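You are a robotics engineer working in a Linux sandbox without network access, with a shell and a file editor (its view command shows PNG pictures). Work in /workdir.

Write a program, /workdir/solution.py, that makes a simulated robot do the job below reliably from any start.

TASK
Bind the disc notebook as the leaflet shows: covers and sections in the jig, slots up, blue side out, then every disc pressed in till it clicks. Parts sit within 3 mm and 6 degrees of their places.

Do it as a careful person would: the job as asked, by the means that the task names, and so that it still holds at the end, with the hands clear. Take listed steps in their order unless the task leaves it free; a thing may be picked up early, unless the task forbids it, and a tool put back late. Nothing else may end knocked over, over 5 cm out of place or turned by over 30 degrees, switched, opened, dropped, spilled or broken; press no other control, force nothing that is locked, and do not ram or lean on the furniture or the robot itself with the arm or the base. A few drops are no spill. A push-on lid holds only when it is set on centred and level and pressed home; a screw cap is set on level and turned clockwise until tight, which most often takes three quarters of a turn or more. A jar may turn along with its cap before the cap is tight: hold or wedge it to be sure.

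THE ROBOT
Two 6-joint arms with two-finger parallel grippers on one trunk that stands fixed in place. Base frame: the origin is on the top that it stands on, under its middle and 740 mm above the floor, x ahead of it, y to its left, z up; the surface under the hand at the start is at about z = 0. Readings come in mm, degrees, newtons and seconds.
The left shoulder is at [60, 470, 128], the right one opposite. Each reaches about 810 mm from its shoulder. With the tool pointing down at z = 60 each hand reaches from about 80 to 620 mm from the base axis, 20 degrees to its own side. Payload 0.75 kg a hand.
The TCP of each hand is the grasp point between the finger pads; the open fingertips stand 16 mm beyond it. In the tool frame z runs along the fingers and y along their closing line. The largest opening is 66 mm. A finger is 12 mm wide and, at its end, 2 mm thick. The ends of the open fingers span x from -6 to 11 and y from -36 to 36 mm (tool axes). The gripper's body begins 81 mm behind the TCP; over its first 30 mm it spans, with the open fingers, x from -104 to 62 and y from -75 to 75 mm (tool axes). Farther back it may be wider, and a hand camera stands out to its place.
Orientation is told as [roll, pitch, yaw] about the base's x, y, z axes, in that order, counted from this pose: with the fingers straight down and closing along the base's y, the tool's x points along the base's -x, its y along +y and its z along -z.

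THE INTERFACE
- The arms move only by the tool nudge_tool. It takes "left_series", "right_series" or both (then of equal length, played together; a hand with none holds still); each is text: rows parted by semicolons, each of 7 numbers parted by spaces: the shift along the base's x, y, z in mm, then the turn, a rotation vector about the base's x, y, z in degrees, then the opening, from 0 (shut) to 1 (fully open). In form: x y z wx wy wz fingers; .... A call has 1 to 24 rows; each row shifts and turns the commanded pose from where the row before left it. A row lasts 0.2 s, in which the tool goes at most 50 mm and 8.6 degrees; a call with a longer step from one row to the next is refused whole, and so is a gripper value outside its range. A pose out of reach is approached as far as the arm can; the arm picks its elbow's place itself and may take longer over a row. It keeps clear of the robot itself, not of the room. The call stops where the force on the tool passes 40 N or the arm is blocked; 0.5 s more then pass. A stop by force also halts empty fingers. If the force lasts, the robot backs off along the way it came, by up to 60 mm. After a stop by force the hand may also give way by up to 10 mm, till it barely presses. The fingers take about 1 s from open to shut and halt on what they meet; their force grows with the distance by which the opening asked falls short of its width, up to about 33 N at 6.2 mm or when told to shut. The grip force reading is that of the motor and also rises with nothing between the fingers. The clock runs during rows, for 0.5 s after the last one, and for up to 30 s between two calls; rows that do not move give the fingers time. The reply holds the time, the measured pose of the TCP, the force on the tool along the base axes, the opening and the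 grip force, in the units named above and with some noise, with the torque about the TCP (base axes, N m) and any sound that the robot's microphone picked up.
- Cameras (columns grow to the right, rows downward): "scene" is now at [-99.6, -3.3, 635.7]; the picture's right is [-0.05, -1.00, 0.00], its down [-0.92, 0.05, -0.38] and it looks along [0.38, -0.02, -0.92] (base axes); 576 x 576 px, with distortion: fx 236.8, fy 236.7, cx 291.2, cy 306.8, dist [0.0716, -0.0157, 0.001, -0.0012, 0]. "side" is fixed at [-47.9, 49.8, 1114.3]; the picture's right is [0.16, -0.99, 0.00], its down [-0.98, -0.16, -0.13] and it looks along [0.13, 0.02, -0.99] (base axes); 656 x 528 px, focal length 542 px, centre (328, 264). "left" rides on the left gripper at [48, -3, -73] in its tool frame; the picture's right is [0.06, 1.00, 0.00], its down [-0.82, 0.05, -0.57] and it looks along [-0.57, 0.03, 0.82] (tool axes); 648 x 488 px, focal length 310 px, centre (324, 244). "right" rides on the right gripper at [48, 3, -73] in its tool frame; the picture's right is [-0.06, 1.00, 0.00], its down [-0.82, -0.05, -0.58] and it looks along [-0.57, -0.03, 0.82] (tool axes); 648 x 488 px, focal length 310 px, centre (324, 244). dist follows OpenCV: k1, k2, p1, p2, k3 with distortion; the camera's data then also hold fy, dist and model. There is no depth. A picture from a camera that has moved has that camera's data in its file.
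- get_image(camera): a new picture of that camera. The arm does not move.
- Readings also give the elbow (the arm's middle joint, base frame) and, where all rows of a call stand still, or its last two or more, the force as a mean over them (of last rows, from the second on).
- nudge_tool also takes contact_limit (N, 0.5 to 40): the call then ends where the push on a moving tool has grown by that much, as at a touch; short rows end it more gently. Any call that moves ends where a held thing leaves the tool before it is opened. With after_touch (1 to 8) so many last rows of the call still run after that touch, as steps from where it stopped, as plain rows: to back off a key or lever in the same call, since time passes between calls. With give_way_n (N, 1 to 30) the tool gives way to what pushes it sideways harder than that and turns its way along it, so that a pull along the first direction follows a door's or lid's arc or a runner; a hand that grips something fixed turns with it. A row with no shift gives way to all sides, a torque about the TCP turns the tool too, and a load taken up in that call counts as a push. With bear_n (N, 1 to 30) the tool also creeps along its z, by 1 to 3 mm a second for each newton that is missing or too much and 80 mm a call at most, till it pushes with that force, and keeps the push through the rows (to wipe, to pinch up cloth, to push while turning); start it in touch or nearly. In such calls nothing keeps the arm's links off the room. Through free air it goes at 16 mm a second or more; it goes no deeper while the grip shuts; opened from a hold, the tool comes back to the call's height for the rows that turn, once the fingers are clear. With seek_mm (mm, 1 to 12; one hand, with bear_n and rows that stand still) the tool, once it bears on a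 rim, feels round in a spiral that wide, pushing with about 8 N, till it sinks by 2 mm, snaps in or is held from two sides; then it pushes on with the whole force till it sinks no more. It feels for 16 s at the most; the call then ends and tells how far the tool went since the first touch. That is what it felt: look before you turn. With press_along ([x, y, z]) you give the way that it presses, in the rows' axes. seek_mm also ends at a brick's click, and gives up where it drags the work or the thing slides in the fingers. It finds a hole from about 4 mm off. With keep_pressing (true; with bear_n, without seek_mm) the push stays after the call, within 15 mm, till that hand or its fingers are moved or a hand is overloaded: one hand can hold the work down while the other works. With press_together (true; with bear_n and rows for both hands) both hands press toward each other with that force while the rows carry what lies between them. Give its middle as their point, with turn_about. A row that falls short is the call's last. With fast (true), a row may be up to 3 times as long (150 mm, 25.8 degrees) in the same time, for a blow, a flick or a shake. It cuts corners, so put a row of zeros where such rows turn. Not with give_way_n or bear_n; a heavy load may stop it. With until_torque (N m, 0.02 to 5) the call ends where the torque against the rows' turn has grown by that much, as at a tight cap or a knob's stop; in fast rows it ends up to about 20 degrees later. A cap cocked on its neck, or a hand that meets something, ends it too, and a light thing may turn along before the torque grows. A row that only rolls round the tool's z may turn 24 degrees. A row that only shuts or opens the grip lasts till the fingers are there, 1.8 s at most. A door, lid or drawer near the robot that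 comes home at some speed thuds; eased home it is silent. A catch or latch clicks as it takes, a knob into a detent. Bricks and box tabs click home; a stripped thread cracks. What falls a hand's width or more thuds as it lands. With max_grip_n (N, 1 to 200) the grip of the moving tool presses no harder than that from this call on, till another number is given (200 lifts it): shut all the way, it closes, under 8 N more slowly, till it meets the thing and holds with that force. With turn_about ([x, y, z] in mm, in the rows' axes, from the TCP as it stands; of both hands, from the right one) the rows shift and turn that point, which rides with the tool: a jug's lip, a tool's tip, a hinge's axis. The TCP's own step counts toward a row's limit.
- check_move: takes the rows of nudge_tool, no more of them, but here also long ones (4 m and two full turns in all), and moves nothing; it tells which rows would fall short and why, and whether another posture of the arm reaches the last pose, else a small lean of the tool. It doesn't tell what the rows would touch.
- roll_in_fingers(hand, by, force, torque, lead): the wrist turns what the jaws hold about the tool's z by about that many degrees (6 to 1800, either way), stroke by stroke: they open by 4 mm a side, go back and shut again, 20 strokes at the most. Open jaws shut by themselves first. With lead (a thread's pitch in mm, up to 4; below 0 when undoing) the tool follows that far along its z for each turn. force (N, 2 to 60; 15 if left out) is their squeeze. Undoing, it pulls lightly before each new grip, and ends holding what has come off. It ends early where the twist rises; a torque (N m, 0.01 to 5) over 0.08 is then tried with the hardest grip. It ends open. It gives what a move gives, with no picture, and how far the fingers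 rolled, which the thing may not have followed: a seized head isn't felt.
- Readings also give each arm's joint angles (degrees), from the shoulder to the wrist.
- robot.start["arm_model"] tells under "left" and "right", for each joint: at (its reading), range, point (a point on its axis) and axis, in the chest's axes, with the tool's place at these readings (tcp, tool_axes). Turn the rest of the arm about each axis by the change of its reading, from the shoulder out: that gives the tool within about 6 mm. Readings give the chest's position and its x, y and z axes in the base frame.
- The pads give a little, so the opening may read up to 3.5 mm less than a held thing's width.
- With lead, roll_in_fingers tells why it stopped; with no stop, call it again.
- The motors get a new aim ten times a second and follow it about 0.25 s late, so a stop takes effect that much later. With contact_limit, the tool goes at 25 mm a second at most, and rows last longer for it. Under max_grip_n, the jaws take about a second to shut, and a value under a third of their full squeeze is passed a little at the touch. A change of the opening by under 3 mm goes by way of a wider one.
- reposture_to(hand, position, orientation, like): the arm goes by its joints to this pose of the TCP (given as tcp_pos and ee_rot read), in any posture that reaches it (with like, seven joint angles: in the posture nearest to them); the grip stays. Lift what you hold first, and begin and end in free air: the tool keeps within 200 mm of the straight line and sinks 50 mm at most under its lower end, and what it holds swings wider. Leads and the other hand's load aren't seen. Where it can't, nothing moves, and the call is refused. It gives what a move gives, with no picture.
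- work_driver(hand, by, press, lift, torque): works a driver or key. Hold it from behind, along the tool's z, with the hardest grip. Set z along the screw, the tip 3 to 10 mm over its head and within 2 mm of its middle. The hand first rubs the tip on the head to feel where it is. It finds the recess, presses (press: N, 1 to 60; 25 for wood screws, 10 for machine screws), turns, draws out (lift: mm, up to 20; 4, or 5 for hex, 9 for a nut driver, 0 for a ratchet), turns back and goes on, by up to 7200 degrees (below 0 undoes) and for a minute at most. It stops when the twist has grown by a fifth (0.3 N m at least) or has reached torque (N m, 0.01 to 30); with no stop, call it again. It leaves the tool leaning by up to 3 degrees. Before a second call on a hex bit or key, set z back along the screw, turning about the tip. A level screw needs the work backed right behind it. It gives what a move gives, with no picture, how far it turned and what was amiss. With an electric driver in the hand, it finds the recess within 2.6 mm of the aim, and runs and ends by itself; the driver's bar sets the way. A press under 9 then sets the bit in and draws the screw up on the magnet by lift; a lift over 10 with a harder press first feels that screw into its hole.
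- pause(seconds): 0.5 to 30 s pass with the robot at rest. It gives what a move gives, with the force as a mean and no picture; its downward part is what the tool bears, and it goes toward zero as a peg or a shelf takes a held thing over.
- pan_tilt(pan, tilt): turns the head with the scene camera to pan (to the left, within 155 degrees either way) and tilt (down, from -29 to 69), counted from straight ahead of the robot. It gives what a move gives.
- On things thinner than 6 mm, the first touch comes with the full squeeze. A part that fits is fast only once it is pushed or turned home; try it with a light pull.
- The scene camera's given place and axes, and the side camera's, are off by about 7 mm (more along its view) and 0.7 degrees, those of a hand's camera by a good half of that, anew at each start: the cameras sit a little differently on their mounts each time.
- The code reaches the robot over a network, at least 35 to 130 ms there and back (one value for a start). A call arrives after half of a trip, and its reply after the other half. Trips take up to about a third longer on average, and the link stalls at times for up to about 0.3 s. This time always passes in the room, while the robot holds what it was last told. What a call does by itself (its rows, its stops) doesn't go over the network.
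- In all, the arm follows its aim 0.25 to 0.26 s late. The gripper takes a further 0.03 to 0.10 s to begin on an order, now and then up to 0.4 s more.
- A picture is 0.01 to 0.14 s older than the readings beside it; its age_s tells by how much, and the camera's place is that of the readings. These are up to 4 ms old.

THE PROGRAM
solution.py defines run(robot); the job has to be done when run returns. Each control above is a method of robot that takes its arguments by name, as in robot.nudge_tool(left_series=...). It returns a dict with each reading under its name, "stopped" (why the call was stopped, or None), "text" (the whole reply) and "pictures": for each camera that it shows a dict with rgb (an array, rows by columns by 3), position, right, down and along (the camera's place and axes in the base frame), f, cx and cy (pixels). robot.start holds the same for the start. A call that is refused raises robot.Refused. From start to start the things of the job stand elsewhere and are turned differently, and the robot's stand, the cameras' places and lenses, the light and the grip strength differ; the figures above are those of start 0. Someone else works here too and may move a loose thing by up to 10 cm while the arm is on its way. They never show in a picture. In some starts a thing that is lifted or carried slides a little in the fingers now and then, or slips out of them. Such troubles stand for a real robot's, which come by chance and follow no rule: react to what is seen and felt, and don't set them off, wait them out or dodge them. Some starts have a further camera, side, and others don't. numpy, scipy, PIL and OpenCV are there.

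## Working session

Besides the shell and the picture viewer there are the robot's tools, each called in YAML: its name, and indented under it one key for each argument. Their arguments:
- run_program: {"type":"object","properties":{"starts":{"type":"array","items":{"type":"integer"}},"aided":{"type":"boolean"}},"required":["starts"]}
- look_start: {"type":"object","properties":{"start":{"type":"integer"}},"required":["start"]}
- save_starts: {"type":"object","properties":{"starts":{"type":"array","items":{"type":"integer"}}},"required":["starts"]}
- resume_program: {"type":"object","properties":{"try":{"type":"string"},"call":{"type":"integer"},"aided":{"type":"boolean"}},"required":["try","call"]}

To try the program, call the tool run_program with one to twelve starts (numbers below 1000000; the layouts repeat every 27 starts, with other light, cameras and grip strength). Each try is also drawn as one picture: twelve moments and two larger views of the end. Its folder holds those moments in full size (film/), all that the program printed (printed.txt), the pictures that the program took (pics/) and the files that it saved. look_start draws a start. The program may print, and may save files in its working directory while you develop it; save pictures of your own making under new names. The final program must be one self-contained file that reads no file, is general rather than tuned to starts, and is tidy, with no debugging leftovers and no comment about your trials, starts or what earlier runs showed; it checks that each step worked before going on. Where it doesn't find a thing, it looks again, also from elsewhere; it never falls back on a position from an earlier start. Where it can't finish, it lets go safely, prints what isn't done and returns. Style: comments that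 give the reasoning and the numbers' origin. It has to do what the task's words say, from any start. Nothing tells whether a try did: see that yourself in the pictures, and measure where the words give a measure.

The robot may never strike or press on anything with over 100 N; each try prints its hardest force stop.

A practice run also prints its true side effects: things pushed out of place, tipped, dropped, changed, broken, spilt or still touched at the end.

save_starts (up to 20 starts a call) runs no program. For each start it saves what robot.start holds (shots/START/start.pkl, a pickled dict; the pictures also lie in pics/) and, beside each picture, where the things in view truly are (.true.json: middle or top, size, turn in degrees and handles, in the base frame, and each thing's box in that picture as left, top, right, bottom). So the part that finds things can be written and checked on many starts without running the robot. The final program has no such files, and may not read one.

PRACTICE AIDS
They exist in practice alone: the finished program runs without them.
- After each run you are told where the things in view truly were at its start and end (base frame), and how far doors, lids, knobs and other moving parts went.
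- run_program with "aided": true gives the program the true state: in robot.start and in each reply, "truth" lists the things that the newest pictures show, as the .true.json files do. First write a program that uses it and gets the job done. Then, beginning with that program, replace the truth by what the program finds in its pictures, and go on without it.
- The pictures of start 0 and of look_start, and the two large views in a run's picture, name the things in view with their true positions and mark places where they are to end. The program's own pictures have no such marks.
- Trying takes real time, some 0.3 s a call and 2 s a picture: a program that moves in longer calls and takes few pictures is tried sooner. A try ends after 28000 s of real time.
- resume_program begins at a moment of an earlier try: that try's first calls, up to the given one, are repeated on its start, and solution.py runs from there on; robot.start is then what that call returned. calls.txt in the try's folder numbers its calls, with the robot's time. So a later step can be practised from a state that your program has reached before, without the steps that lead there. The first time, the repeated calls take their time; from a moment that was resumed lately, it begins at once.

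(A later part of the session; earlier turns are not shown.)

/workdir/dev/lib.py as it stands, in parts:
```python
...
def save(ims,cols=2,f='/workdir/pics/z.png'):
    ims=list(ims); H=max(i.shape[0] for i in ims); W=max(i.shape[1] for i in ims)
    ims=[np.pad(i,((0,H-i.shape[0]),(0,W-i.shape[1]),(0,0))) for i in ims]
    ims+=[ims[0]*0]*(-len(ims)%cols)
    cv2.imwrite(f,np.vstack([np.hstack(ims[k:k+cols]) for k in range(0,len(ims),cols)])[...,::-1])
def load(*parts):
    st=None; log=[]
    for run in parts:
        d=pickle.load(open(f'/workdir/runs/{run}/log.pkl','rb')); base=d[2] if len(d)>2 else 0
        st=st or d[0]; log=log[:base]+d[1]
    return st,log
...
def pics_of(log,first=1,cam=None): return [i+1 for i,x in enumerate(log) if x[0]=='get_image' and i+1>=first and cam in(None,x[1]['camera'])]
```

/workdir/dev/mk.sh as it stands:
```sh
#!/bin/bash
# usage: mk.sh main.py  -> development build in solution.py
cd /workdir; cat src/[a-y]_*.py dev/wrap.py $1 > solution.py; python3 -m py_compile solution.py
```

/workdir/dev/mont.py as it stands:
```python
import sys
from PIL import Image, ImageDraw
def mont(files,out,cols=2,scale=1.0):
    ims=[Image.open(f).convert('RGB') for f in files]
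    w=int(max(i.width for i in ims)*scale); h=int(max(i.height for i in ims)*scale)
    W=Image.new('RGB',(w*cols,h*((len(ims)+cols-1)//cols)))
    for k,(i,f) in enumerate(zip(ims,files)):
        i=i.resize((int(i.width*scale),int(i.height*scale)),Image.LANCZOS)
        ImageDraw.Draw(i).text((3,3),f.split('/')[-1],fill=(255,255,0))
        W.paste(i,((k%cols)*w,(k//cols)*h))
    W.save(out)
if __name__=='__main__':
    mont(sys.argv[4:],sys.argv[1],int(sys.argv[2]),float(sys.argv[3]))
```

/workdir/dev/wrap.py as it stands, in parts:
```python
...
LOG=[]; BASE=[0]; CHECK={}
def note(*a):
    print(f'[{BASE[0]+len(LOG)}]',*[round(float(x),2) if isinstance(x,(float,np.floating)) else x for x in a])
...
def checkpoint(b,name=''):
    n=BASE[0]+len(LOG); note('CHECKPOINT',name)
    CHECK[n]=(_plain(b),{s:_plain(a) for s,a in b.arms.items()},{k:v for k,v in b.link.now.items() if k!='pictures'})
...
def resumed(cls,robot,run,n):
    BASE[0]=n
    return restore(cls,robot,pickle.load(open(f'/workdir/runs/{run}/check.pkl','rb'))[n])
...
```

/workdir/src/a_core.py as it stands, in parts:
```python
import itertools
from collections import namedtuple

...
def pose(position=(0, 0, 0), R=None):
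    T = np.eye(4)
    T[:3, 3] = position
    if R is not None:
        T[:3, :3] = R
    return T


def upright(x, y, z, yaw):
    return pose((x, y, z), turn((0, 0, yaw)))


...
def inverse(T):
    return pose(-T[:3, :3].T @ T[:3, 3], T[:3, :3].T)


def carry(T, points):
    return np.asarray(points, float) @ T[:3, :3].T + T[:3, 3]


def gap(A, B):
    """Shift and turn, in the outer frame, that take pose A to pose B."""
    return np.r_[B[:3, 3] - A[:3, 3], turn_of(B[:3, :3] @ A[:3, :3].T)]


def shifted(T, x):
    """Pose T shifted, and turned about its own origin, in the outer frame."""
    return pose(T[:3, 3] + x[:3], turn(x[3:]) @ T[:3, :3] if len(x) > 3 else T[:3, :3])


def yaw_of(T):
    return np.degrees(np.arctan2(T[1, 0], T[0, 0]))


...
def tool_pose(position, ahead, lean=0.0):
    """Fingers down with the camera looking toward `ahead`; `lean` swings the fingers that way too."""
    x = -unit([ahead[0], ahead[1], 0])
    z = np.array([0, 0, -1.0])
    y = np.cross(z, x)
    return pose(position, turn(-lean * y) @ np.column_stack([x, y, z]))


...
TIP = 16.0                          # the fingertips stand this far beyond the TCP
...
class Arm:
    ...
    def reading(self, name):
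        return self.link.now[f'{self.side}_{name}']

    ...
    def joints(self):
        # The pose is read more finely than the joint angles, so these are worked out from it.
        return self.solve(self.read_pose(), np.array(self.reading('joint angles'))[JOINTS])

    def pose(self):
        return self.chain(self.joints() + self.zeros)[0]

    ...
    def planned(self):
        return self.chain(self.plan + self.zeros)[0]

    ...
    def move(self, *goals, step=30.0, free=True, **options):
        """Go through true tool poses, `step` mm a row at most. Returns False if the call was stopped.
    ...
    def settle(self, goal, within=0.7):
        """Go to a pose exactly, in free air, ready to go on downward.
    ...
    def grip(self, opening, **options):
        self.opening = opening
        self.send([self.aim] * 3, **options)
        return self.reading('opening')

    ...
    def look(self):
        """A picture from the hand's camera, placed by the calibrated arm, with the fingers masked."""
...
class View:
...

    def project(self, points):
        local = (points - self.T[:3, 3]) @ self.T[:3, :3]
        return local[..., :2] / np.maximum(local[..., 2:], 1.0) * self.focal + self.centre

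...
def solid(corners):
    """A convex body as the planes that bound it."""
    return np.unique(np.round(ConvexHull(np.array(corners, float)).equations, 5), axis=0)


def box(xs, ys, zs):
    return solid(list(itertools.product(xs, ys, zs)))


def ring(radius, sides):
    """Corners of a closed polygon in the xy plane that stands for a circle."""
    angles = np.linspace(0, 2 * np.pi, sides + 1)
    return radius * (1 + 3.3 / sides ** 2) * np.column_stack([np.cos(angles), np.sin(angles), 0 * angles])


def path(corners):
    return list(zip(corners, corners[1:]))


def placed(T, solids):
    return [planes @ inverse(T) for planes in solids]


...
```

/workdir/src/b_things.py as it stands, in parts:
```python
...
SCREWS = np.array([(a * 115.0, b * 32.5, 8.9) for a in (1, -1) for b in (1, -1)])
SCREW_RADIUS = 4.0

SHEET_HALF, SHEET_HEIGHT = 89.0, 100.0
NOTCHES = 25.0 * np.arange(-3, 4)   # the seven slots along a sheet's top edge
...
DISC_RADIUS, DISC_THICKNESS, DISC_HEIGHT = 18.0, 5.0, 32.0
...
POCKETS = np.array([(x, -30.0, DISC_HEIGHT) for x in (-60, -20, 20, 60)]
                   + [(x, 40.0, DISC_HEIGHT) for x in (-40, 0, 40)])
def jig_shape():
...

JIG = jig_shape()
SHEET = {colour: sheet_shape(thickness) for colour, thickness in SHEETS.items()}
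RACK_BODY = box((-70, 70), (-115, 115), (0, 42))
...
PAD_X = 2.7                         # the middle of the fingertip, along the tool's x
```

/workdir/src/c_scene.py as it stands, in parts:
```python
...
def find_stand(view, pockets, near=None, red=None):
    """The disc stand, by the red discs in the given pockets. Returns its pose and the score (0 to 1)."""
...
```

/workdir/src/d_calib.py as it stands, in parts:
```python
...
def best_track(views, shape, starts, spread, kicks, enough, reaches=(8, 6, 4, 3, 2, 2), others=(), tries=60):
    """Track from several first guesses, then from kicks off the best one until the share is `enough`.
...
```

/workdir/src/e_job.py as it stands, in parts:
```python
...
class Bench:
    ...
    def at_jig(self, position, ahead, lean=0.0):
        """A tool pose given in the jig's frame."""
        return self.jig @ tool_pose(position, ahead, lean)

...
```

```bash
cd /workdir; head -52 runs/009_start0/printed.txt; ls runs/009_start0/pics/*right.png | tr '\n' ' '
```

```text
[47] [ 1.08 -2.48  0.76  0.42 -0.65  0.93] [109.91 -34.64 146.86 -28.81  57.87  67.63]
[50] rack [ 95.40 206.20] 93.55 0.67
[52] rack [ 98.40 203.20] 93.85 0.72
[52] black [ 49.16 202.52 114.93] 93.93 [ 0.74 -1.25 -0.01] 0.7
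[56] at [-0.06  1.02  0.20 -0.02 -0.03 -0.09]
[57] grip 1.7 33.1
[58] 1.7 33.2
[64]    truth black back cover [207.0, -51.0, 167.0] -90.0 0 [117.0, 217.0]
[72] F [0.0, 0.3, 2.8] [-0.33  0.85  2.57 -0.08 -0.10 -0.13]
[73] F [0.4, 0.2, 10.6] [-0.16  0.81  4.83 -0.08 -0.18 -0.27]
[74] F [-4.8, 12.1, 1.3] [-0.58  0.88  4.66 -0.05 -0.28 -0.09]
[77]    truth black back cover [215.0, -50.0, 62.0] -91.0 3 [12.0, 112.0]
[80]    truth black back cover [215.0, -50.0, 62.0] -91.0 3 [12.0, 112.0]
[80]    truth blue front cover [140.0, 207.0, 62.0] -86.0 2 [12.0, 112.0]
[80]    truth yellow leaf section [94.0, 204.0, 62.0] -86.0 0 [12.0, 112.0]
[80]    truth white leaf section [184.0, 210.0, 62.0] -86.0 0 [12.0, 112.0]
[80]    truth pink leaf section [4.0, 198.0, 62.0] -86.0 0 [12.0, 112.0]
[80] CHECKPOINT black
[82] rack [ 98.40 202.80] 93.85 0.71
[84] rack [ 98.40 203.80] 94.25 0.55
[84] yellow [ 96.47 206.42 112.74] 93.94 [0.35 0.38 0.00] 0.89
[87] at [ 0.46  0.79 -0.11 -0.15 -0.21 -0.44]
[88] grip 5.4 33.2
[89] 5.4 32.8
[94]    truth yellow leaf section [199.0, -53.0, 170.0] -90.0 1 [119.0, 220.0]
[103] F [0.3, 1.1, 3.0] [ 0.47  2.24  1.48  0.31  0.10 -0.18]
[104] F [0.2, 1.2, 2.4] [ 0.58  2.07 -0.08  0.40  0.01  0.05]
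[105] F [-3.6, 9.8, -2.3] [-1.01  2.35 -0.22  0.28  0.37 -0.10]
[108]    truth yellow leaf section [208.0, -50.0, 62.0] -90.0 1 [12.0, 112.0]
[111]    truth black back cover [217.0, -50.0, 62.0] -90.0 6 [12.0, 112.0]
[111]    truth blue front cover [140.0, 207.0, 62.0] -86.0 2 [12.0, 112.0]
[111]    truth yellow leaf section [207.0, -50.0, 62.0] -90.0 0 [12.0, 112.0]
[111]    truth white leaf section [184.0, 210.0, 62.0] -86.0 0 [12.0, 112.0]
[111]    truth pink leaf section [4.0, 198.0, 62.0] -86.0 0 [12.0, 112.0]
[111] CHECKPOINT yellow
[113] rack [ 98.00 204.80] 93.55 0.44
[115] rack [ 94.60 203.60] 93.65 0.2
[115] white [185.81 213.55 111.79] 93.94 [0.22 0.26 0.00] 0.97
[118] at [-1.68  0.25 -1.49 -0.04  0.32 -0.20]
[119] grip 5.4 33.0
[120] 5.4 33.4
[126]    truth white leaf section [193.0, -51.0, 171.0] -90.0 1 [121.0, 221.0]
[135] F [-0.7, 0.1, 1.7] [-1.09  0.06  0.60  0.28  0.09 -0.09]
[136] F [0.8, 1.6, 4.0] [-1.07  0.27  1.62  0.19  0.09 -0.28]
[137] F [-3.3, 8.8, -2.4] [-2.07  0.24  0.65  0.07 -0.14  0.02]
[140]    truth white leaf section [200.0, -50.0, 62.0] -90.0 1 [12.0, 112.0]
[143]    truth black back cover [217.0, -50.0, 62.0] -90.0 7 [12.0, 112.0]
[143]    truth blue front cover [140.0, 207.0, 62.0] -86.0 1 [12.0, 112.0]
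[143]    truth yellow leaf section [213.0, -50.0, 62.0] -90.0 7 [12.0, 112.0]
[143]    truth white leaf section [201.0, -50.0, 62.0] -90.0 0 [12.0, 112.0]
[143]    truth pink leaf section [4.0, 198.0, 62.0] -86.0 0 [12.0, 112.0]
[143] CHECKPOINT white
runs/009_start0/pics/059_right.png runs/009_start0/pics/080_right.png runs/009_start0/pics/083_right.png runs/009_start0/pics/088_right.png runs/009_start0/pics/093_right.png runs/009_start0/pics/095_right.png runs/009_start0/pics/099_right.png runs/009_start0/pics/116_right.png runs/009_start0/pics/119_right.png runs/009_start0/pics/125_right.png runs/009_start0/pics/130_right.png runs/009_start0/pics/132_right.png runs/009_start0/pics/136_right.png runs/009_start0/pics/153_right.png runs/009_start0/pics/156_right.png runs/009_start0/pics/162_right.png runs/009_start0/pics/167_right.png runs/009_start0/pics/169_right.png runs/009_start0/pics/172_right.png runs/009_start0/pics/190_right.png runs/009_start0/pics/193_right.png runs/009_start0/pics/198_right.png runs/009_start0/pics/203_right.png runs/009_start0/pics/205_right.png runs/009_start0/pics/208_right.png runs/009_start0/pics/228_right.png runs/009_start0/pics/232_right.png runs/009_start0/pics/237_right.png runs/009_start0/pics/241_right.png runs/009_start0/pics/244_right.png runs/009_start0/pics/247_right.png 
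```

View /workdir/runs/009_start0/film.png

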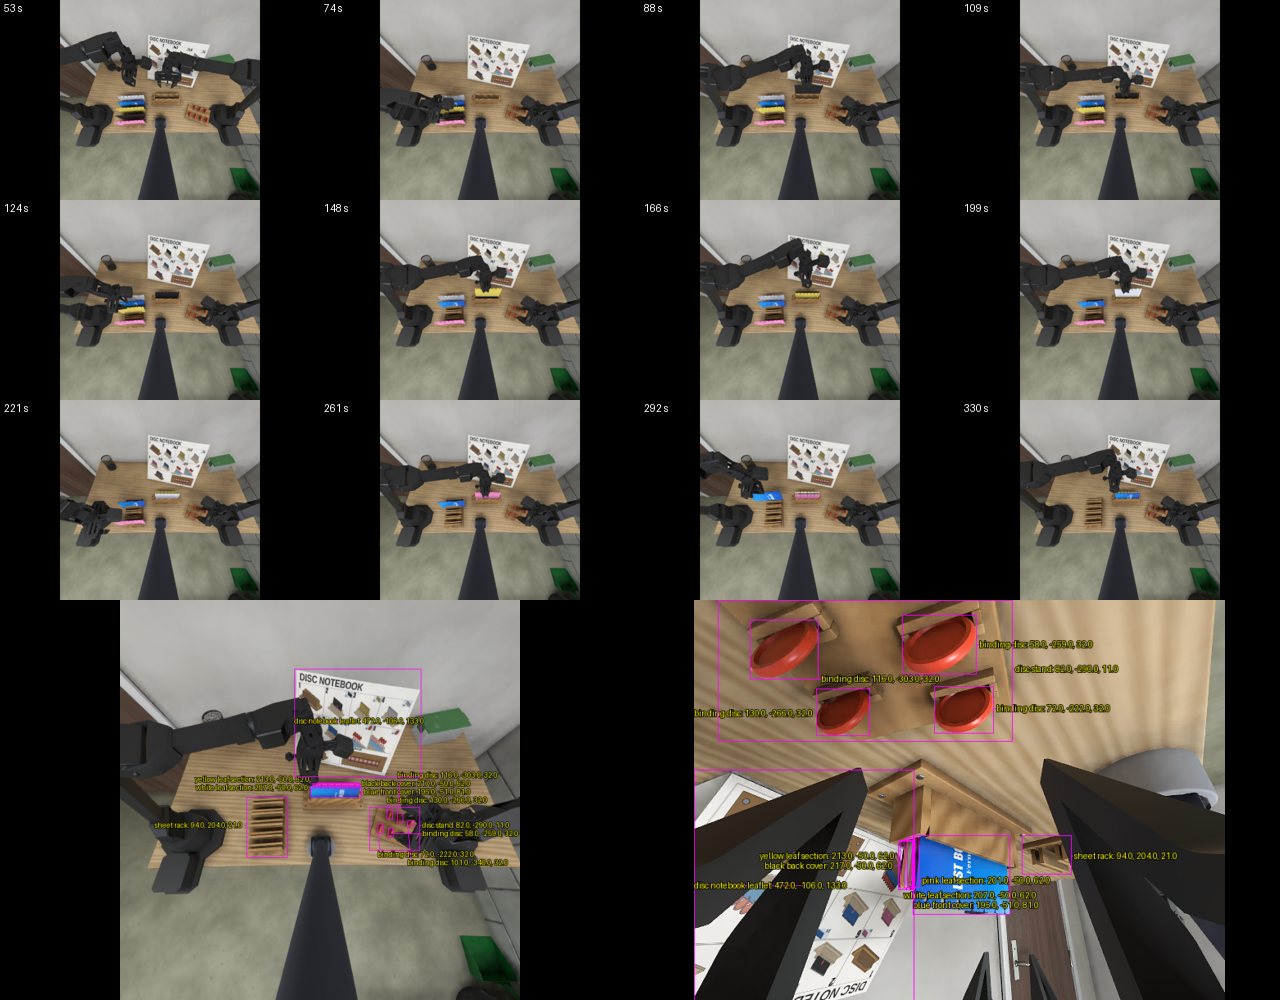

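```bash
cd /workdir; python3 dev/mont.py pics/m.png 3 0.8 runs/009_start0/pics/{080,083,099,153,156,172,228,247}_right.png $(ls runs/009_start0/pics/*left.png | tail -1)
```

```text
(no output)
```

View /workdir/pics/m.png

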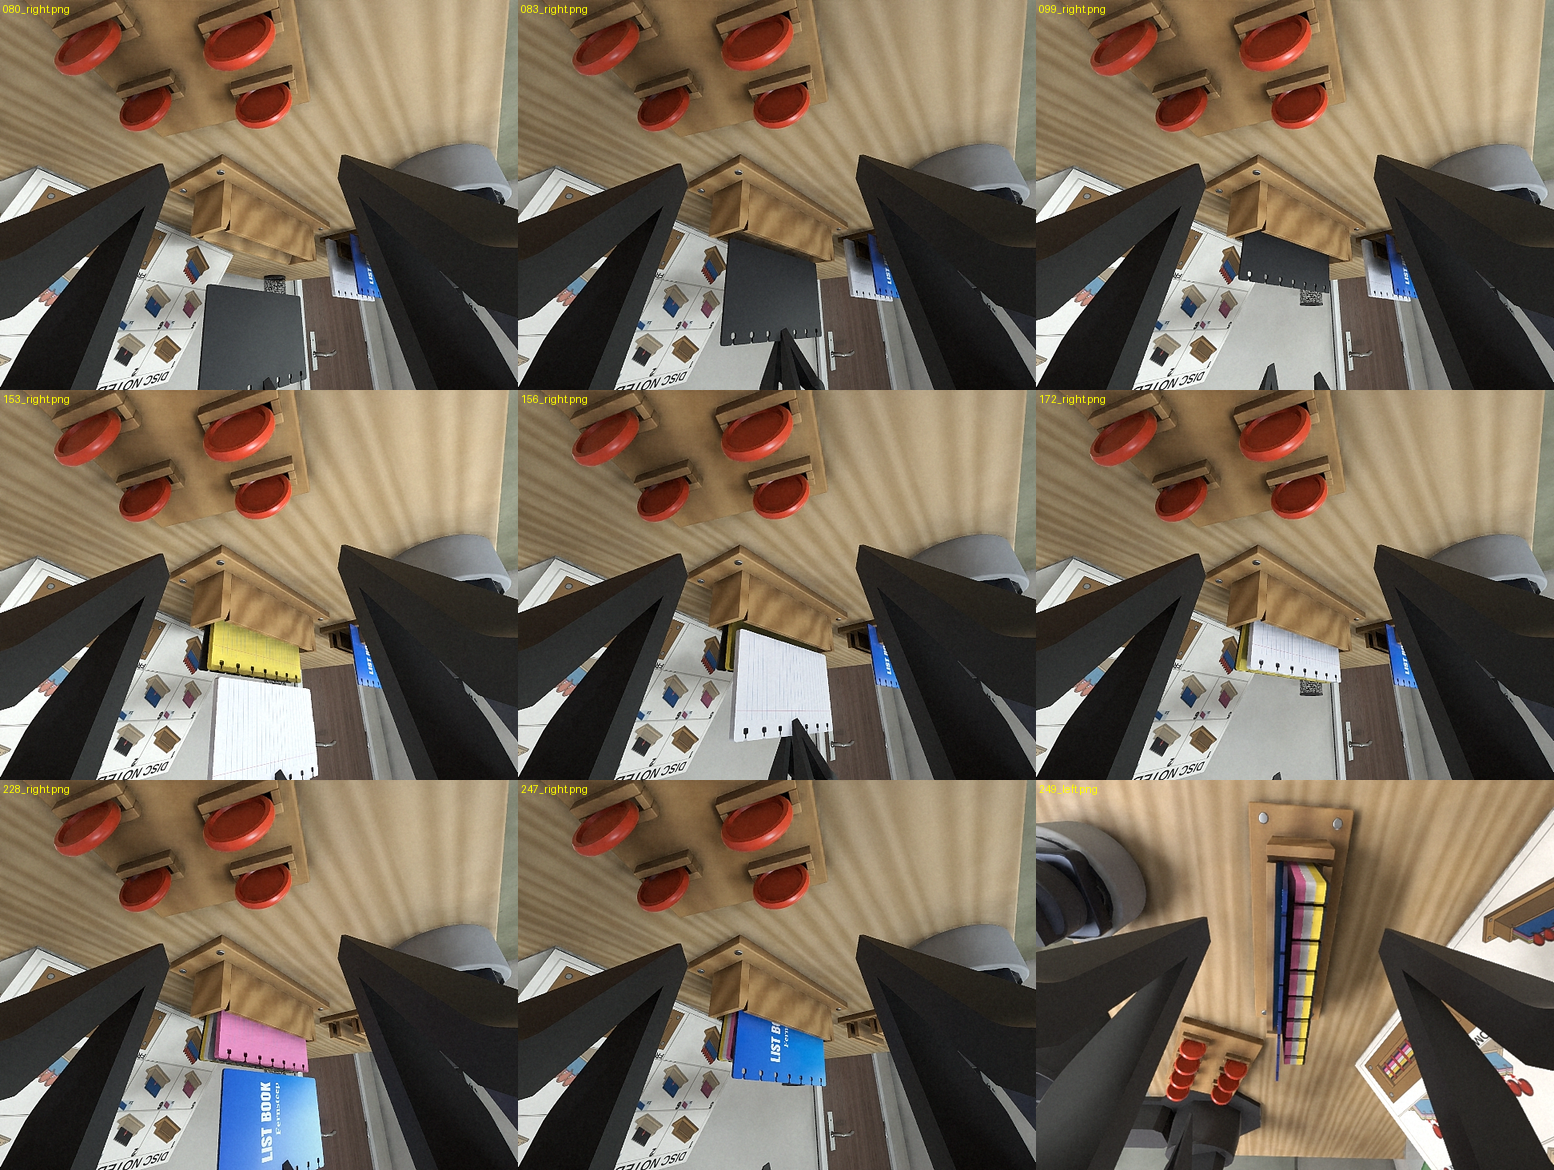

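```bash
cd /workdir; head -3 runs/009_start0/calls.txt; tail -2 runs/009_start0/calls.txt; python3 - <<'E'
s=open('/workdir/src/b_things.py').read()
s=s.replace('''JIG = jig_shape()
''','''class DiscShape(Shape):
    """A disc about its x axis. Its rim is rounded, so only its silhouette has firm edges."""

    def __init__(self):
        circle, half = np.roll(ring(DISC_RADIUS - 0.3, 24), 1, axis=1), np.array([DISC_THICKNESS / 2 - 0.2, 0, 0])
        super().__init__(path(circle + half) + path(circle - half), [solid(np.r_[circle + half, circle - half])])
        rim = np.repeat(circle[:-1], 2, axis=0) + np.tile([0.4 * half, -0.4 * half], (24, 1))
        self.points = np.r_[self.points, rim]
        self.directions = np.r_[self.directions, np.tile([1.0, 0, 0], (len(rim), 1))]

    def outline(self, view, T, others=()):
        seen, pixels, normals = super().outline(view, T, others)
        hull = cv2.convexHull(view.project(carry(T, self.points)).astype(np.float32))
        on = np.array([cv2.pointPolygonTest(hull, tuple(map(float, p)), True) < 0.3 for p in pixels], bool)
        return seen[on], pixels[on], normals[on]


JIG = jig_shape()
DISC = DiscShape()
''')
s=s.replace("SCREW_RADIUS = 4.0\n","SCREW_RADIUS = 4.0\nFLOOR = 12.0                        # the slot's floor\n")
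open('/workdir/src/b_things.py','w').write(s)
s=open('/workdir/src/a_core.py').read()
s=s.replace('''    def project(self, points):''','''    def redness(self):
        """This view with only the edges of red things."""
        view, (red, green, blue) = copy.copy(self), cv2.split(self.soft ** 2)
        view.soft = np.dstack([8 * np.clip((red - green) / (red + green + 20), 0.15, 0.45)] * 3)
        return view

    def project(self, points):''').replace("import itertools\n","import copy\nimport itertools\n")
open('/workdir/src/a_core.py','w').write(s)
E
cat > dev/m1.py <<'E'
def tr(b,name,near=None):
    for t in LOG[-1][2].get('truth',[]):
        if name in t['name'] and (near is None or t['centre'][2]>near): note('   truth',t['name'],t['centre'],t['yaw'],t['tilt'],t['foot_top_z'])
def locate_disc(b,k,left):
    a=b.disc_arm; views=[]; S=b.stand@pose(POCKETS[k])
    s=np.sign(S[0,1])
    for side in (25,-25):
        S=b.stand@pose(POCKETS[k])
        a.move(S@tool_pose((side,s*22,100),(0,s))); views.append(a.look())
        b.stand,fit=find_stand(views[-1],left,(b.stand,20,9)); note('stand',b.stand[:2,3],yaw_of(b.stand),fit)
    others=[s for j in left if j!=k for s in placed(b.stand@pose(POCKETS[j]),DISC.solids)]+placed(b.stand,[box((-85,85),(-62,62),(0,24))])
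    f=best_track([v.redness() for v in views],DISC,[b.stand@pose(POCKETS[k])],(5,5,2,0.01,4,3),(2,2,1,0,2,1),0.85,others=others,tries=10)
    note(k,f.T[:3,3],yaw_of(f.T),gap(upright(0,0,0,yaw_of(f.T)),f.T)[3:],f.share); tr(b,'binding')
    return f.T,s
def main(robot):
    b=resumed(Bench,robot,'009_start0',212)
    o,a=b.sheet_arm,b.disc_arm
    o.opening=25
    def P(z): return b.at_jig((0,10,z),(0,-1))@pose((-PAD_X,0,-TIP))
    o.move(P(180)); o.settle(P(140))
    for z in (130,122,116,112,108):
        o.move(P(z),step=3,free=False); note(z,gap(P(z),o.pose())[:3],o.reading('contact_force'))
    a.look(); tr(b,'cover'); o.move(P(180)); o.opening=66
    o.move(b.at_jig((85,0,190),(-1,0))); o.look(); tr(b,'cover'); tr(b,'section')
    o.move(b.at_jig((240,150,200),(-200,-150),10),b.at_jig((240,150,115),(-200,-150),27)); o.look()
    a.move(shifted(a.planned(),np.array([0,0,60.])))
    checkpoint(b,'pressed')
    left=list(range(7)); k=0
    T,s=locate_disc(b,k,left); T=upright(*T[:3,3],yaw_of(T))
    def G(z=0): return tool_pose((0,0,z-2),(0,s))@pose((-PAD_X,0,-TIP))
    a.opening=22; a.move(T@G(60)); a.settle(T@G(26)); a.look(); a.move(T@G(),step=8); note('at',gap(T@G(),a.pose()))
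    note('grip',a.grip(0),a.reading('grip_force')); a.look()
    a.move(T@G(40),T@G(130),step=15)
    def H(z): return b.at_jig((75,0,z-2),(0,-1))@pose((-PAD_X,0,-TIP))
    a.move(H(170)); a.settle(H(140)); a.look(); tr(b,'binding',60); o.look(); checkpoint(b,'hover')
    for z in (132,129,126,123,120,117,114,111,108):
        a.move(H(z),step=3,free=False); note(z,(inverse(b.jig)@a.pose()@pose((PAD_X,0,TIP)))[:3,3]+(0,0,2),a.reading('contact_force'),a.reading('opening'))
        if z in (126,120,114,108): o.look(); tr(b,'binding',60)
    a.move(H(118),step=3,free=False); a.grip(16); a.move(H(170)); o.look(); tr(b,'binding',60); tr(b,'cover'); tr(b,'section')
E
dev/mk.sh dev/m1.py
```

```text
1 1.2 s nudge_tool
2 3.0 s nudge_tool
3 4.3 s pan_tilt
211 330.1 s nudge_tool
212 330.1 s get_image
```

resume_program:
  try: "009_start0"
  call: 212
  aided: true

```text
start 0: the program ran to its end; ended at 407 s after 49 calls; force stops 0; side effects: none; picture: runs/010_start0/film.png
truly, at the start (base frame, mm): black back cover middle [48.0, 201.0, 62.0], turned -86.0 degrees; yellow leaf section middle [94.0, 204.0, 62.0], turned -86.0 degrees; white leaf section middle [184.0, 210.0, 62.0], turned -86.0 degrees; pink leaf section middle [4.0, 198.0, 62.0], turned -86.0 degrees; blue front cover middle [140.0, 207.0, 62.0], turned -86.0 degrees; binding disc middle [72.0, -222.0, 32.0], turned -111.0 degrees; binding disc middle [58.0, -259.0, 32.0], turned -111.0 degrees; binding disc middle [43.0, -296.0, 32.0], turned -111.0 degrees; binding disc middle [29.0, -334.0, 32.0], turned -111.0 degrees; binding disc middle [130.0, -266.0, 32.0], turned -111.0 degrees; binding disc middle [116.0, -303.0, 32.0], turned -111.0 degrees; binding disc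 middle [101.0, -340.0, 32.0], turned -111.0 degrees; disc notebook leaflet middle [472.0, -106.0, 133.0], turned -105.0 degrees; disc stand middle [82.0, -290.0, 11.0], turned -111.0 degrees; pen pot middle [560.0, 470.0, 49.0], turned -90.0 degrees; left clip middle [539.0, -453.0, 64.0], turned to -0.0 degrees (shut 0.0, open 100.0)
truly, at the end (base frame, mm): black back cover middle [217.0, -50.0, 62.0], turned -90.0 degrees; yellow leaf section middle [212.0, -50.0, 62.0], turned -90.0 degrees; white leaf section middle [206.0, -50.0, 62.0], turned -90.0 degrees; pink leaf section middle [200.0, -50.0, 62.0], turned -90.0 degrees; blue front cover middle [196.0, -50.0, 64.0], turned -90.0 degrees; binding disc middle [204.0, 26.0, 120.0], turned -90.0 degrees; binding disc middle [58.0, -259.0, 32.0], turned -111.0 degrees; binding disc middle [43.0, -296.0, 32.0], turned -111.0 degrees; binding disc middle [29.0, -333.0, 32.0], turned -111.0 degrees; binding disc middle [130.0, -266.0, 32.0], turned -111.0 degrees; binding disc middle [116.0, -303.0, 32.0], turned -111.0 degrees; binding disc middle [101.0, -340.0, 32.0], turned -111.0 degrees; sheet rack middle [94.0, 204.0, 21.0], turned -86.0 degrees; disc notebook leaflet middle [472.0, -106.0, 133.0], turned -105.0 degrees; disc stand middle [82.0, -290.0, 11.0], turned -111.0 degrees
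truly, parts that move: left clip turns from 0 (shut) to 100 (open) degrees: -0 at the start, -0 to -0 on the way, -0 at the end
front cover [198.0, -51.0, 77.0] -90.0 5 [27.0, 127.0]
[224]    truth black back cover [217.0, -50.0, 62.0] -90.0 5 [12.0, 112.0]
[224]    truth blue front cover [198.0, -50.0, 77.0] -90.0 5 [27.0, 127.0]
[224]    truth yellow leaf section [213.0, -50.0, 62.0] -90.0 5 [12.0, 112.0]
[224]    truth white leaf section [207.0, -50.0, 62.0] -90.0 5 [12.0, 112.0]
[224]    truth pink leaf section [201.0, -50.0, 62.0] -90.0 5 [12.0, 112.0]
[227] CHECKPOINT pressed
[229] stand [  83.40 -286.40] -111.3 0.94
[231] stand [  83.00 -284.00] -111.6 0.98
[231] 0 [  77.95 -220.47   31.96] -110.07 [-0.07  0.03  0.00] 0.75
[231]    truth binding disc [72.0, -222.0, 32.0] -111.0 4 [13.0, 51.0]
[231]    truth binding disc [58.0, -259.0, 32.0] -111.0 4 [13.0, 51.0]
[231]    truth binding disc [43.0, -296.0, 32.0] -111.0 4 [13.0, 51.0]
[231]    truth binding disc [29.0, -334.0, 32.0] -111.0 4 [13.0, 51.0]
[231]    truth binding disc [130.0, -266.0, 32.0] -111.0 4 [13.0, 51.0]
[231]    truth binding disc [116.0, -303.0, 32.0] -111.0 4 [13.0, 51.0]
[231]    truth binding disc [101.0, -340.0, 32.0] -111.0 4 [13.0, 51.0]
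[236] at [-1.02 -0.08  0.63 -0.09 -0.40 -0.14]
[237] grip 3.7 32.8
[243]    truth binding disc [207.0, 26.0, 141.0] -90.0 4 [122.0, 160.0]
[244] CHECKPOINT hover
[245] 132 [ 74.76   0.86 133.42] [1.5, 5.4, 0.4] 3.7
[246] 129 [ 75.42   0.85 132.95] [4.1, 10.0, 2.6] 3.7
[247] 126 [ 75.94   0.86 130.48] [3.8, 12.9, 1.7] 3.7
[248]    truth binding disc [206.0, 27.0, 131.0] -90.0 4 [112.0, 150.0]
[249] 123 [ 76.28   1.35 128.51] [3.5, 10.5, 3.2] 3.7
[250] 120 [ 75.89   1.46 127.53] [2.8, 9.3, 4.2] 3.7
[251]    truth binding disc [205.0, 27.0, 128.0] -90.0 4 [109.0, 148.0]
[252] 117 [ 75.29   1.64 125.74] [3.2, 6.7, 3.6] 3.7
[253] 114 [ 74.52   2.51 121.23] [-1.7, -5.0, -0.5] 3.7
[254]    truth binding disc [204.0, 25.0, 122.0] -90.0 4 [103.0, 141.0]
[255] 111 [ 75.15   2.52 119.06] [0.7, 2.4, 3.4] 3.7
[256] 108 [ 75.27   2.62 118.68] [-0.3, -1.8, 8.5] 3.7
[257]    truth binding disc [204.0, 26.0, 120.0] -90.0 4 [100.0, 139.0]
[261]    truth binding disc [204.0, 26.0, 120.0] -90.0 4 [101.0, 139.0]
[261]    truth black back cover [217.0, -50.0, 62.0] -90.0 3 [12.0, 112.0]
[261]    truth blue front cover [196.0, -50.0, 64.0] -90.0 3 [13.0, 115.0]
[261]    truth yellow leaf section [212.0, -50.0, 62.0] -90.0 3 [12.0, 112.0]
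[261]    truth white leaf section [206.0, -50.0, 62.0] -90.0 3 [12.0, 112.0]
[261]    truth pink leaf section [200.0, -50.0, 62.0] -90.0 3 [12.0, 112.0]
```

```bash
cd /workdir; head -8 runs/010_start0/printed.txt; cat > dev/t_x.py <<'E'
exec(open('/workdir/dev/lib.py').read())
st,log=load('006_start0','009_start0','010_start0')
for i in range(244,260):
    r=log[i][2]; print(i+1,[k for k in r if k not in st],[l for l in r['text'].split('\n') if not l.startswith(('left','right','chest','head','time'))][:3])
ims=[log[n-1][2]['pictures'][log[n-1][1]['camera']]['rgb'] for n in pics_of(log,222)]; print(pics_of(log,222))
save([cv2.resize(i,None,fx=.75,fy=.75) for i in ims],3)
E
python3 dev/t_x.py | cut -c1-250
```

```text
[216] 130 [-0.36 -0.78  1.63] [3.8, -11.6, 1.1]
[217] 122 [-0.66 -0.32  6.93] [0.0, -1.0, -0.7]
[218] 116 [-0.88 -0.74  6.62] [2.8, -8.7, 2.2]
[219] 112 [-0.79 -0.38  6.42] [2.9, -9.3, 2.1]
[220] 108 [-1.19 -0.65  8.23] [3.0, -11.2, 3.5]
[221]    truth black back cover [217.0, -50.0, 62.0] -90.0 5 [12.0, 112.0]
[221]    truth blue front cover [198.0, -51.0, 77.0] -90.0 5 [27.0, 127.0]
[224]    truth black back cover [217.0, -50.0, 62.0] -90.0 5 [12.0, 112.0]
245 ["right joints allow a turn about the tool's z of"] []
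246 ["right joints allow a turn about the tool's z of"] []
247 ["right joints allow a turn about the tool's z of"] []
248 ['taken'] ['taken']
249 ["right joints allow a turn about the tool's z of"] []
250 ["right joints allow a turn about the tool's z of"] []
251 ['taken'] ['taken']
252 ["right joints allow a turn about the tool's z of"] []
253 ["right joints allow a turn about the tool's z of"] []
254 ['taken'] ['taken']
255 ["right joints allow a turn about the tool's z of"] []
256 ["right joints allow a turn about the tool's z of"] []
257 ['taken'] ['taken']
258 ["right joints allow a turn about the tool's z of"] []
259 ['left_mean force', 'right_mean force', "right joints allow a turn about the tool's z of"] []
260 ["right joints allow a turn about the tool's z of"] []
[224, 226, 229, 231, 235, 238, 243, 244, 248, 251, 254, 257, 261]
```

View /workdir/pics/z.png

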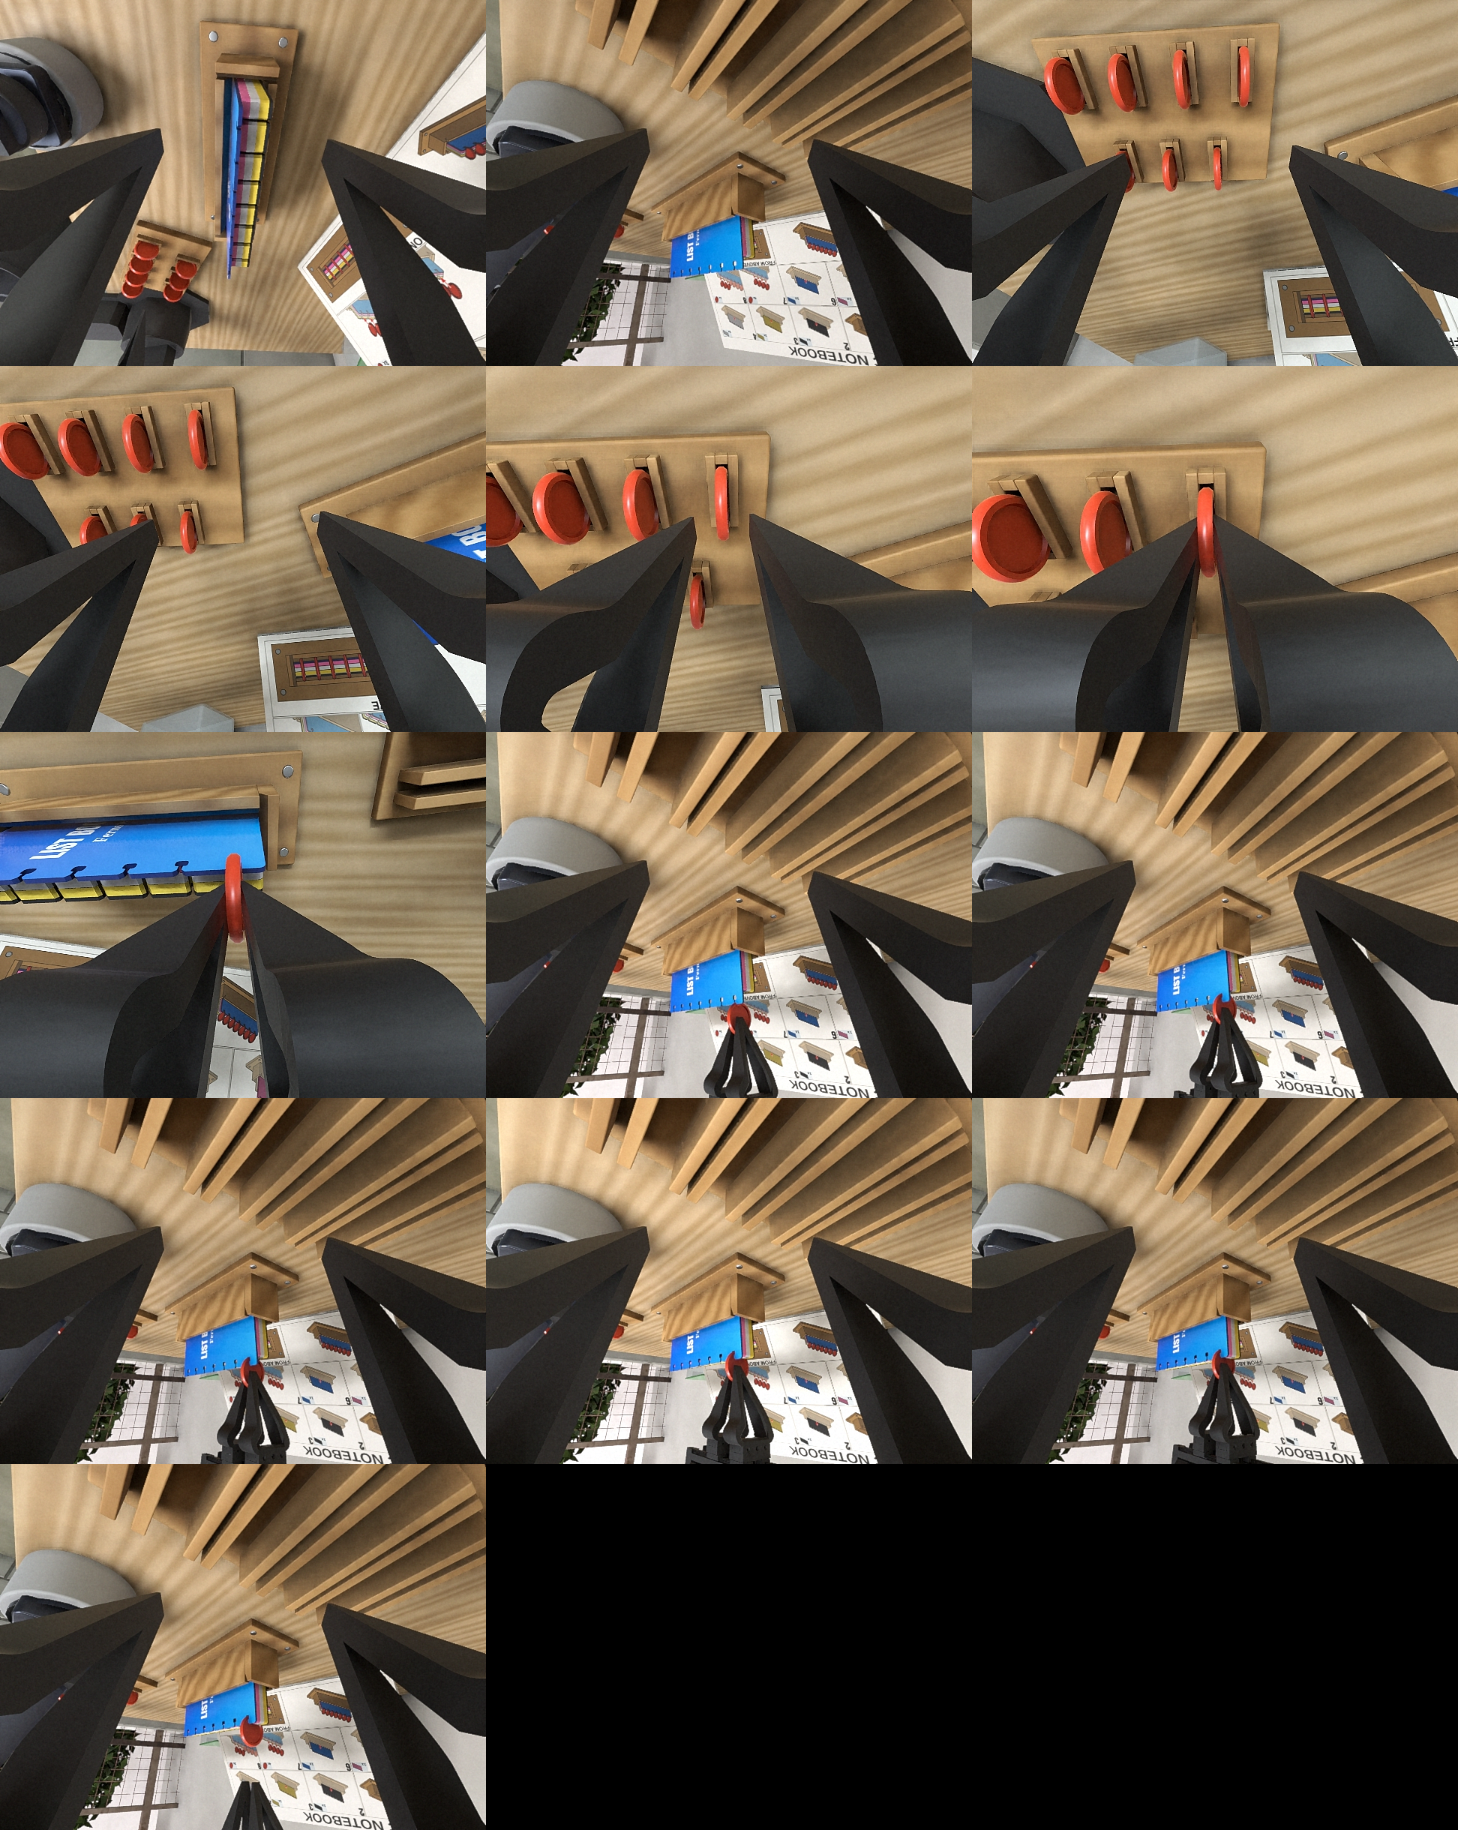

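```bash
cd /workdir; python3 - <<'E'
s=open('dev/m1.py').read()
s=s[:s.index("def main")]+'''def main(robot):
    b=resumed(Bench,robot,'010_start0',244)
    o,a=b.sheet_arm,b.disc_arm
    def H(z): return b.at_jig((75,0,z-2),(0,-1))@pose((-PAD_X,0,-TIP))
    for z in (125,115,110,105,100,95,90,85,80,75):
        ok=a.move(H(z),step=3,free=False); note(z,(inverse(b.jig)@a.pose()@pose((PAD_X,0,TIP)))[:3,3]+(0,0,2),a.reading('contact_force'),a.reading('opening'),a.aim-a.joints()-a.bias)
        note([k for k in b.link.now if k not in robot.start])
        if z in (110,100,90,80) or not ok: o.look(); tr(b,'binding',60); tr(b,'blue'); tr(b,'white')
        if not ok: break
    a.move(H(120),step=5,free=False); note(a.reading('contact_force'))
    a.move(H(135),step=3,free=False); note((inverse(b.jig)@a.pose()@pose((PAD_X,0,TIP)))[:3,3]+(0,0,2),a.reading('contact_force')); o.look(); tr(b,'binding',60); tr(b,'cover'); tr(b,'section')
'''
open('dev/m1.py','w').write(s)
E
dev/mk.sh dev/m1.py
```

```text
(no output)
```

resume_program:
  try: "010_start0"
  call: 244
  aided: true

```text
start 0: the program ran to its end; ended at 411 s after 17 calls; force stops 0; side effects: db disc0 is still touched; picture: runs/011_start0/film.png
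truly, at the start (base frame, mm): black back cover middle [48.0, 201.0, 62.0], turned -86.0 degrees; yellow leaf section middle [94.0, 204.0, 62.0], turned -86.0 degrees; white leaf section middle [184.0, 210.0, 62.0], turned -86.0 degrees; pink leaf section middle [4.0, 198.0, 62.0], turned -86.0 degrees; blue front cover middle [140.0, 207.0, 62.0], turned -86.0 degrees; binding disc middle [72.0, -222.0, 32.0], turned -111.0 degrees; binding disc middle [58.0, -259.0, 32.0], turned -111.0 degrees; binding disc middle [43.0, -296.0, 32.0], turned -111.0 degrees; binding disc middle [29.0, -334.0, 32.0], turned -111.0 degrees; binding disc middle [130.0, -266.0, 32.0], turned -111.0 degrees; binding disc middle [116.0, -303.0, 32.0], turned -111.0 degrees; binding disc middle [101.0, -340.0, 32.0], turned -111.0 degrees; disc notebook leaflet middle [472.0, -106.0, 133.0], turned -105.0 degrees; disc stand middle [82.0, -290.0, 11.0], turned -111.0 degrees; pen pot middle [560.0, 470.0, 49.0], turned -90.0 degrees; left clip middle [539.0, -453.0, 64.0], turned to -0.0 degrees (shut 0.0, open 100.0)
truly, at the end (base frame, mm): black back cover middle [217.0, -50.0, 62.0], turned -90.0 degrees; yellow leaf section middle [212.0, -50.0, 62.0], turned -90.0 degrees; white leaf section middle [206.0, -50.0, 62.0], turned -90.0 degrees; pink leaf section middle [200.0, -50.0, 62.0], turned -90.0 degrees; blue front cover middle [196.0, -49.0, 62.0], turned -90.0 degrees; binding disc middle [205.0, 25.0, 147.0], turned -90.0 degrees; binding disc middle [58.0, -259.0, 32.0], turned -111.0 degrees; binding disc middle [43.0, -296.0, 32.0], turned -111.0 degrees; binding disc middle [29.0, -333.0, 32.0], turned -111.0 degrees; binding disc middle [130.0, -266.0, 32.0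], turned -111.0 degrees; binding disc middle [116.0, -303.0, 32.0], turned -111.0 degrees; binding disc middle [101.0, -340.0, 32.0], turned -111.0 degrees; sheet rack middle [94.0, 204.0, 21.0], turned -86.0 degrees; disc notebook leaflet middle [472.0, -106.0, 133.0], turned -105.0 degrees; disc stand middle [82.0, -290.0, 11.0], turned -111.0 degrees
truly, parts that move: left clip turns from 0 (shut) to 100 (open) degrees: -0 at the start, -0 to -0 on the way, -0 at the end
ut the tool's z of"]
[248]    truth binding disc [204.0, 26.0, 120.0] -90.0 4 [100.0, 139.0]
[248]    truth blue front cover [196.0, -50.0, 63.0] -90.0 3 [13.0, 113.0]
[248]    truth white leaf section [206.0, -49.0, 62.0] -90.0 3 [12.0, 112.0]
[249] 105 [ 75.40   2.58 118.59] [-2.4, -4.3, 11.8] 3.7 [-0.02  2.15  0.47  0.15 -0.43 -0.05]
[249] ["right joints allow a turn about the tool's z of"]
[250] 100 [ 75.55   2.46 118.52] [0.6, -1.2, 18.1] 3.7 [-0.03  2.41  0.96  0.18 -0.96 -0.07]
[250] ["right joints allow a turn about the tool's z of"]
[251]    truth binding disc [205.0, 26.0, 119.0] -90.0 4 [100.0, 138.0]
[251]    truth blue front cover [196.0, -49.0, 63.0] -90.0 3 [12.0, 113.0]
[251]    truth white leaf section [206.0, -49.0, 62.0] -90.0 3 [12.0, 112.0]
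[252] 95 [ 75.55   2.01 118.49] [-0.4, -3.2, 22.2] 3.7 [-0.00  2.91  1.04  0.23 -1.10 -0.05]
[252] ["right joints allow a turn about the tool's z of"]
[253] 90 [ 75.62   1.68 118.24] [0.6, -4.5, 27.0] 3.7 [ 0.03  3.30  1.29  0.23 -1.41 -0.03]
[253] ["right joints allow a turn about the tool's z of"]
[254]    truth binding disc [205.0, 26.0, 119.0] -90.0 3 [100.0, 138.0]
[254]    truth blue front cover [196.0, -49.0, 63.0] -90.0 3 [12.0, 113.0]
[254]    truth white leaf section [207.0, -49.0, 62.0] -90.0 3 [12.0, 112.0]
[255] 85 [ 75.65   1.53 118.22] [-0.4, -3.3, 31.0] 3.7 [ 0.04  3.92  1.15  0.25 -1.37 -0.13]
[255] ["right joints allow a turn about the tool's z of"]
[256] 80 [ 75.82   1.31 118.18] [0.0, -4.6, 35.8] 4.1 [ 0.06  4.32  1.41  0.25 -1.71 -0.12]
[256] ["right joints allow a turn about the tool's z of"]
[257]    truth binding disc [206.0, 26.0, 119.0] -90.0 3 [100.0, 138.0]
[257]    truth blue front cover [196.0, -49.0, 62.0] -90.0 3 [12.0, 113.0]
[257]    truth white leaf section [207.0, -49.0, 62.0] -90.0 3 [12.0, 112.0]
[258] 75 [ 75.89   0.96 118.03] [-1.1, -5.7, 39.7] 4.1 [ 0.06  4.77  1.56  0.34 -1.96 -0.14]
[258] ["right joints allow a turn about the tool's z of"]
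[259] [-2.8, -9.5, -3.6]
[260] [ 74.89   1.94 145.32] [-3.3, -10.0, -3.4]
[261]    truth binding disc [205.0, 25.0, 147.0] -90.0 4 [128.0, 166.0]
[261]    truth black back cover [217.0, -50.0, 62.0] -90.0 3 [12.0, 112.0]
[261]    truth blue front cover [196.0, -49.0, 62.0] -90.0 3 [12.0, 113.0]
[261]    truth yellow leaf section [212.0, -50.0, 62.0] -90.0 3 [12.0, 112.0]
[261]    truth white leaf section [206.0, -50.0, 62.0] -90.0 3 [12.0, 112.0]
[261]    truth pink leaf section [200.0, -50.0, 62.0] -90.0 3 [12.0, 112.0]
```

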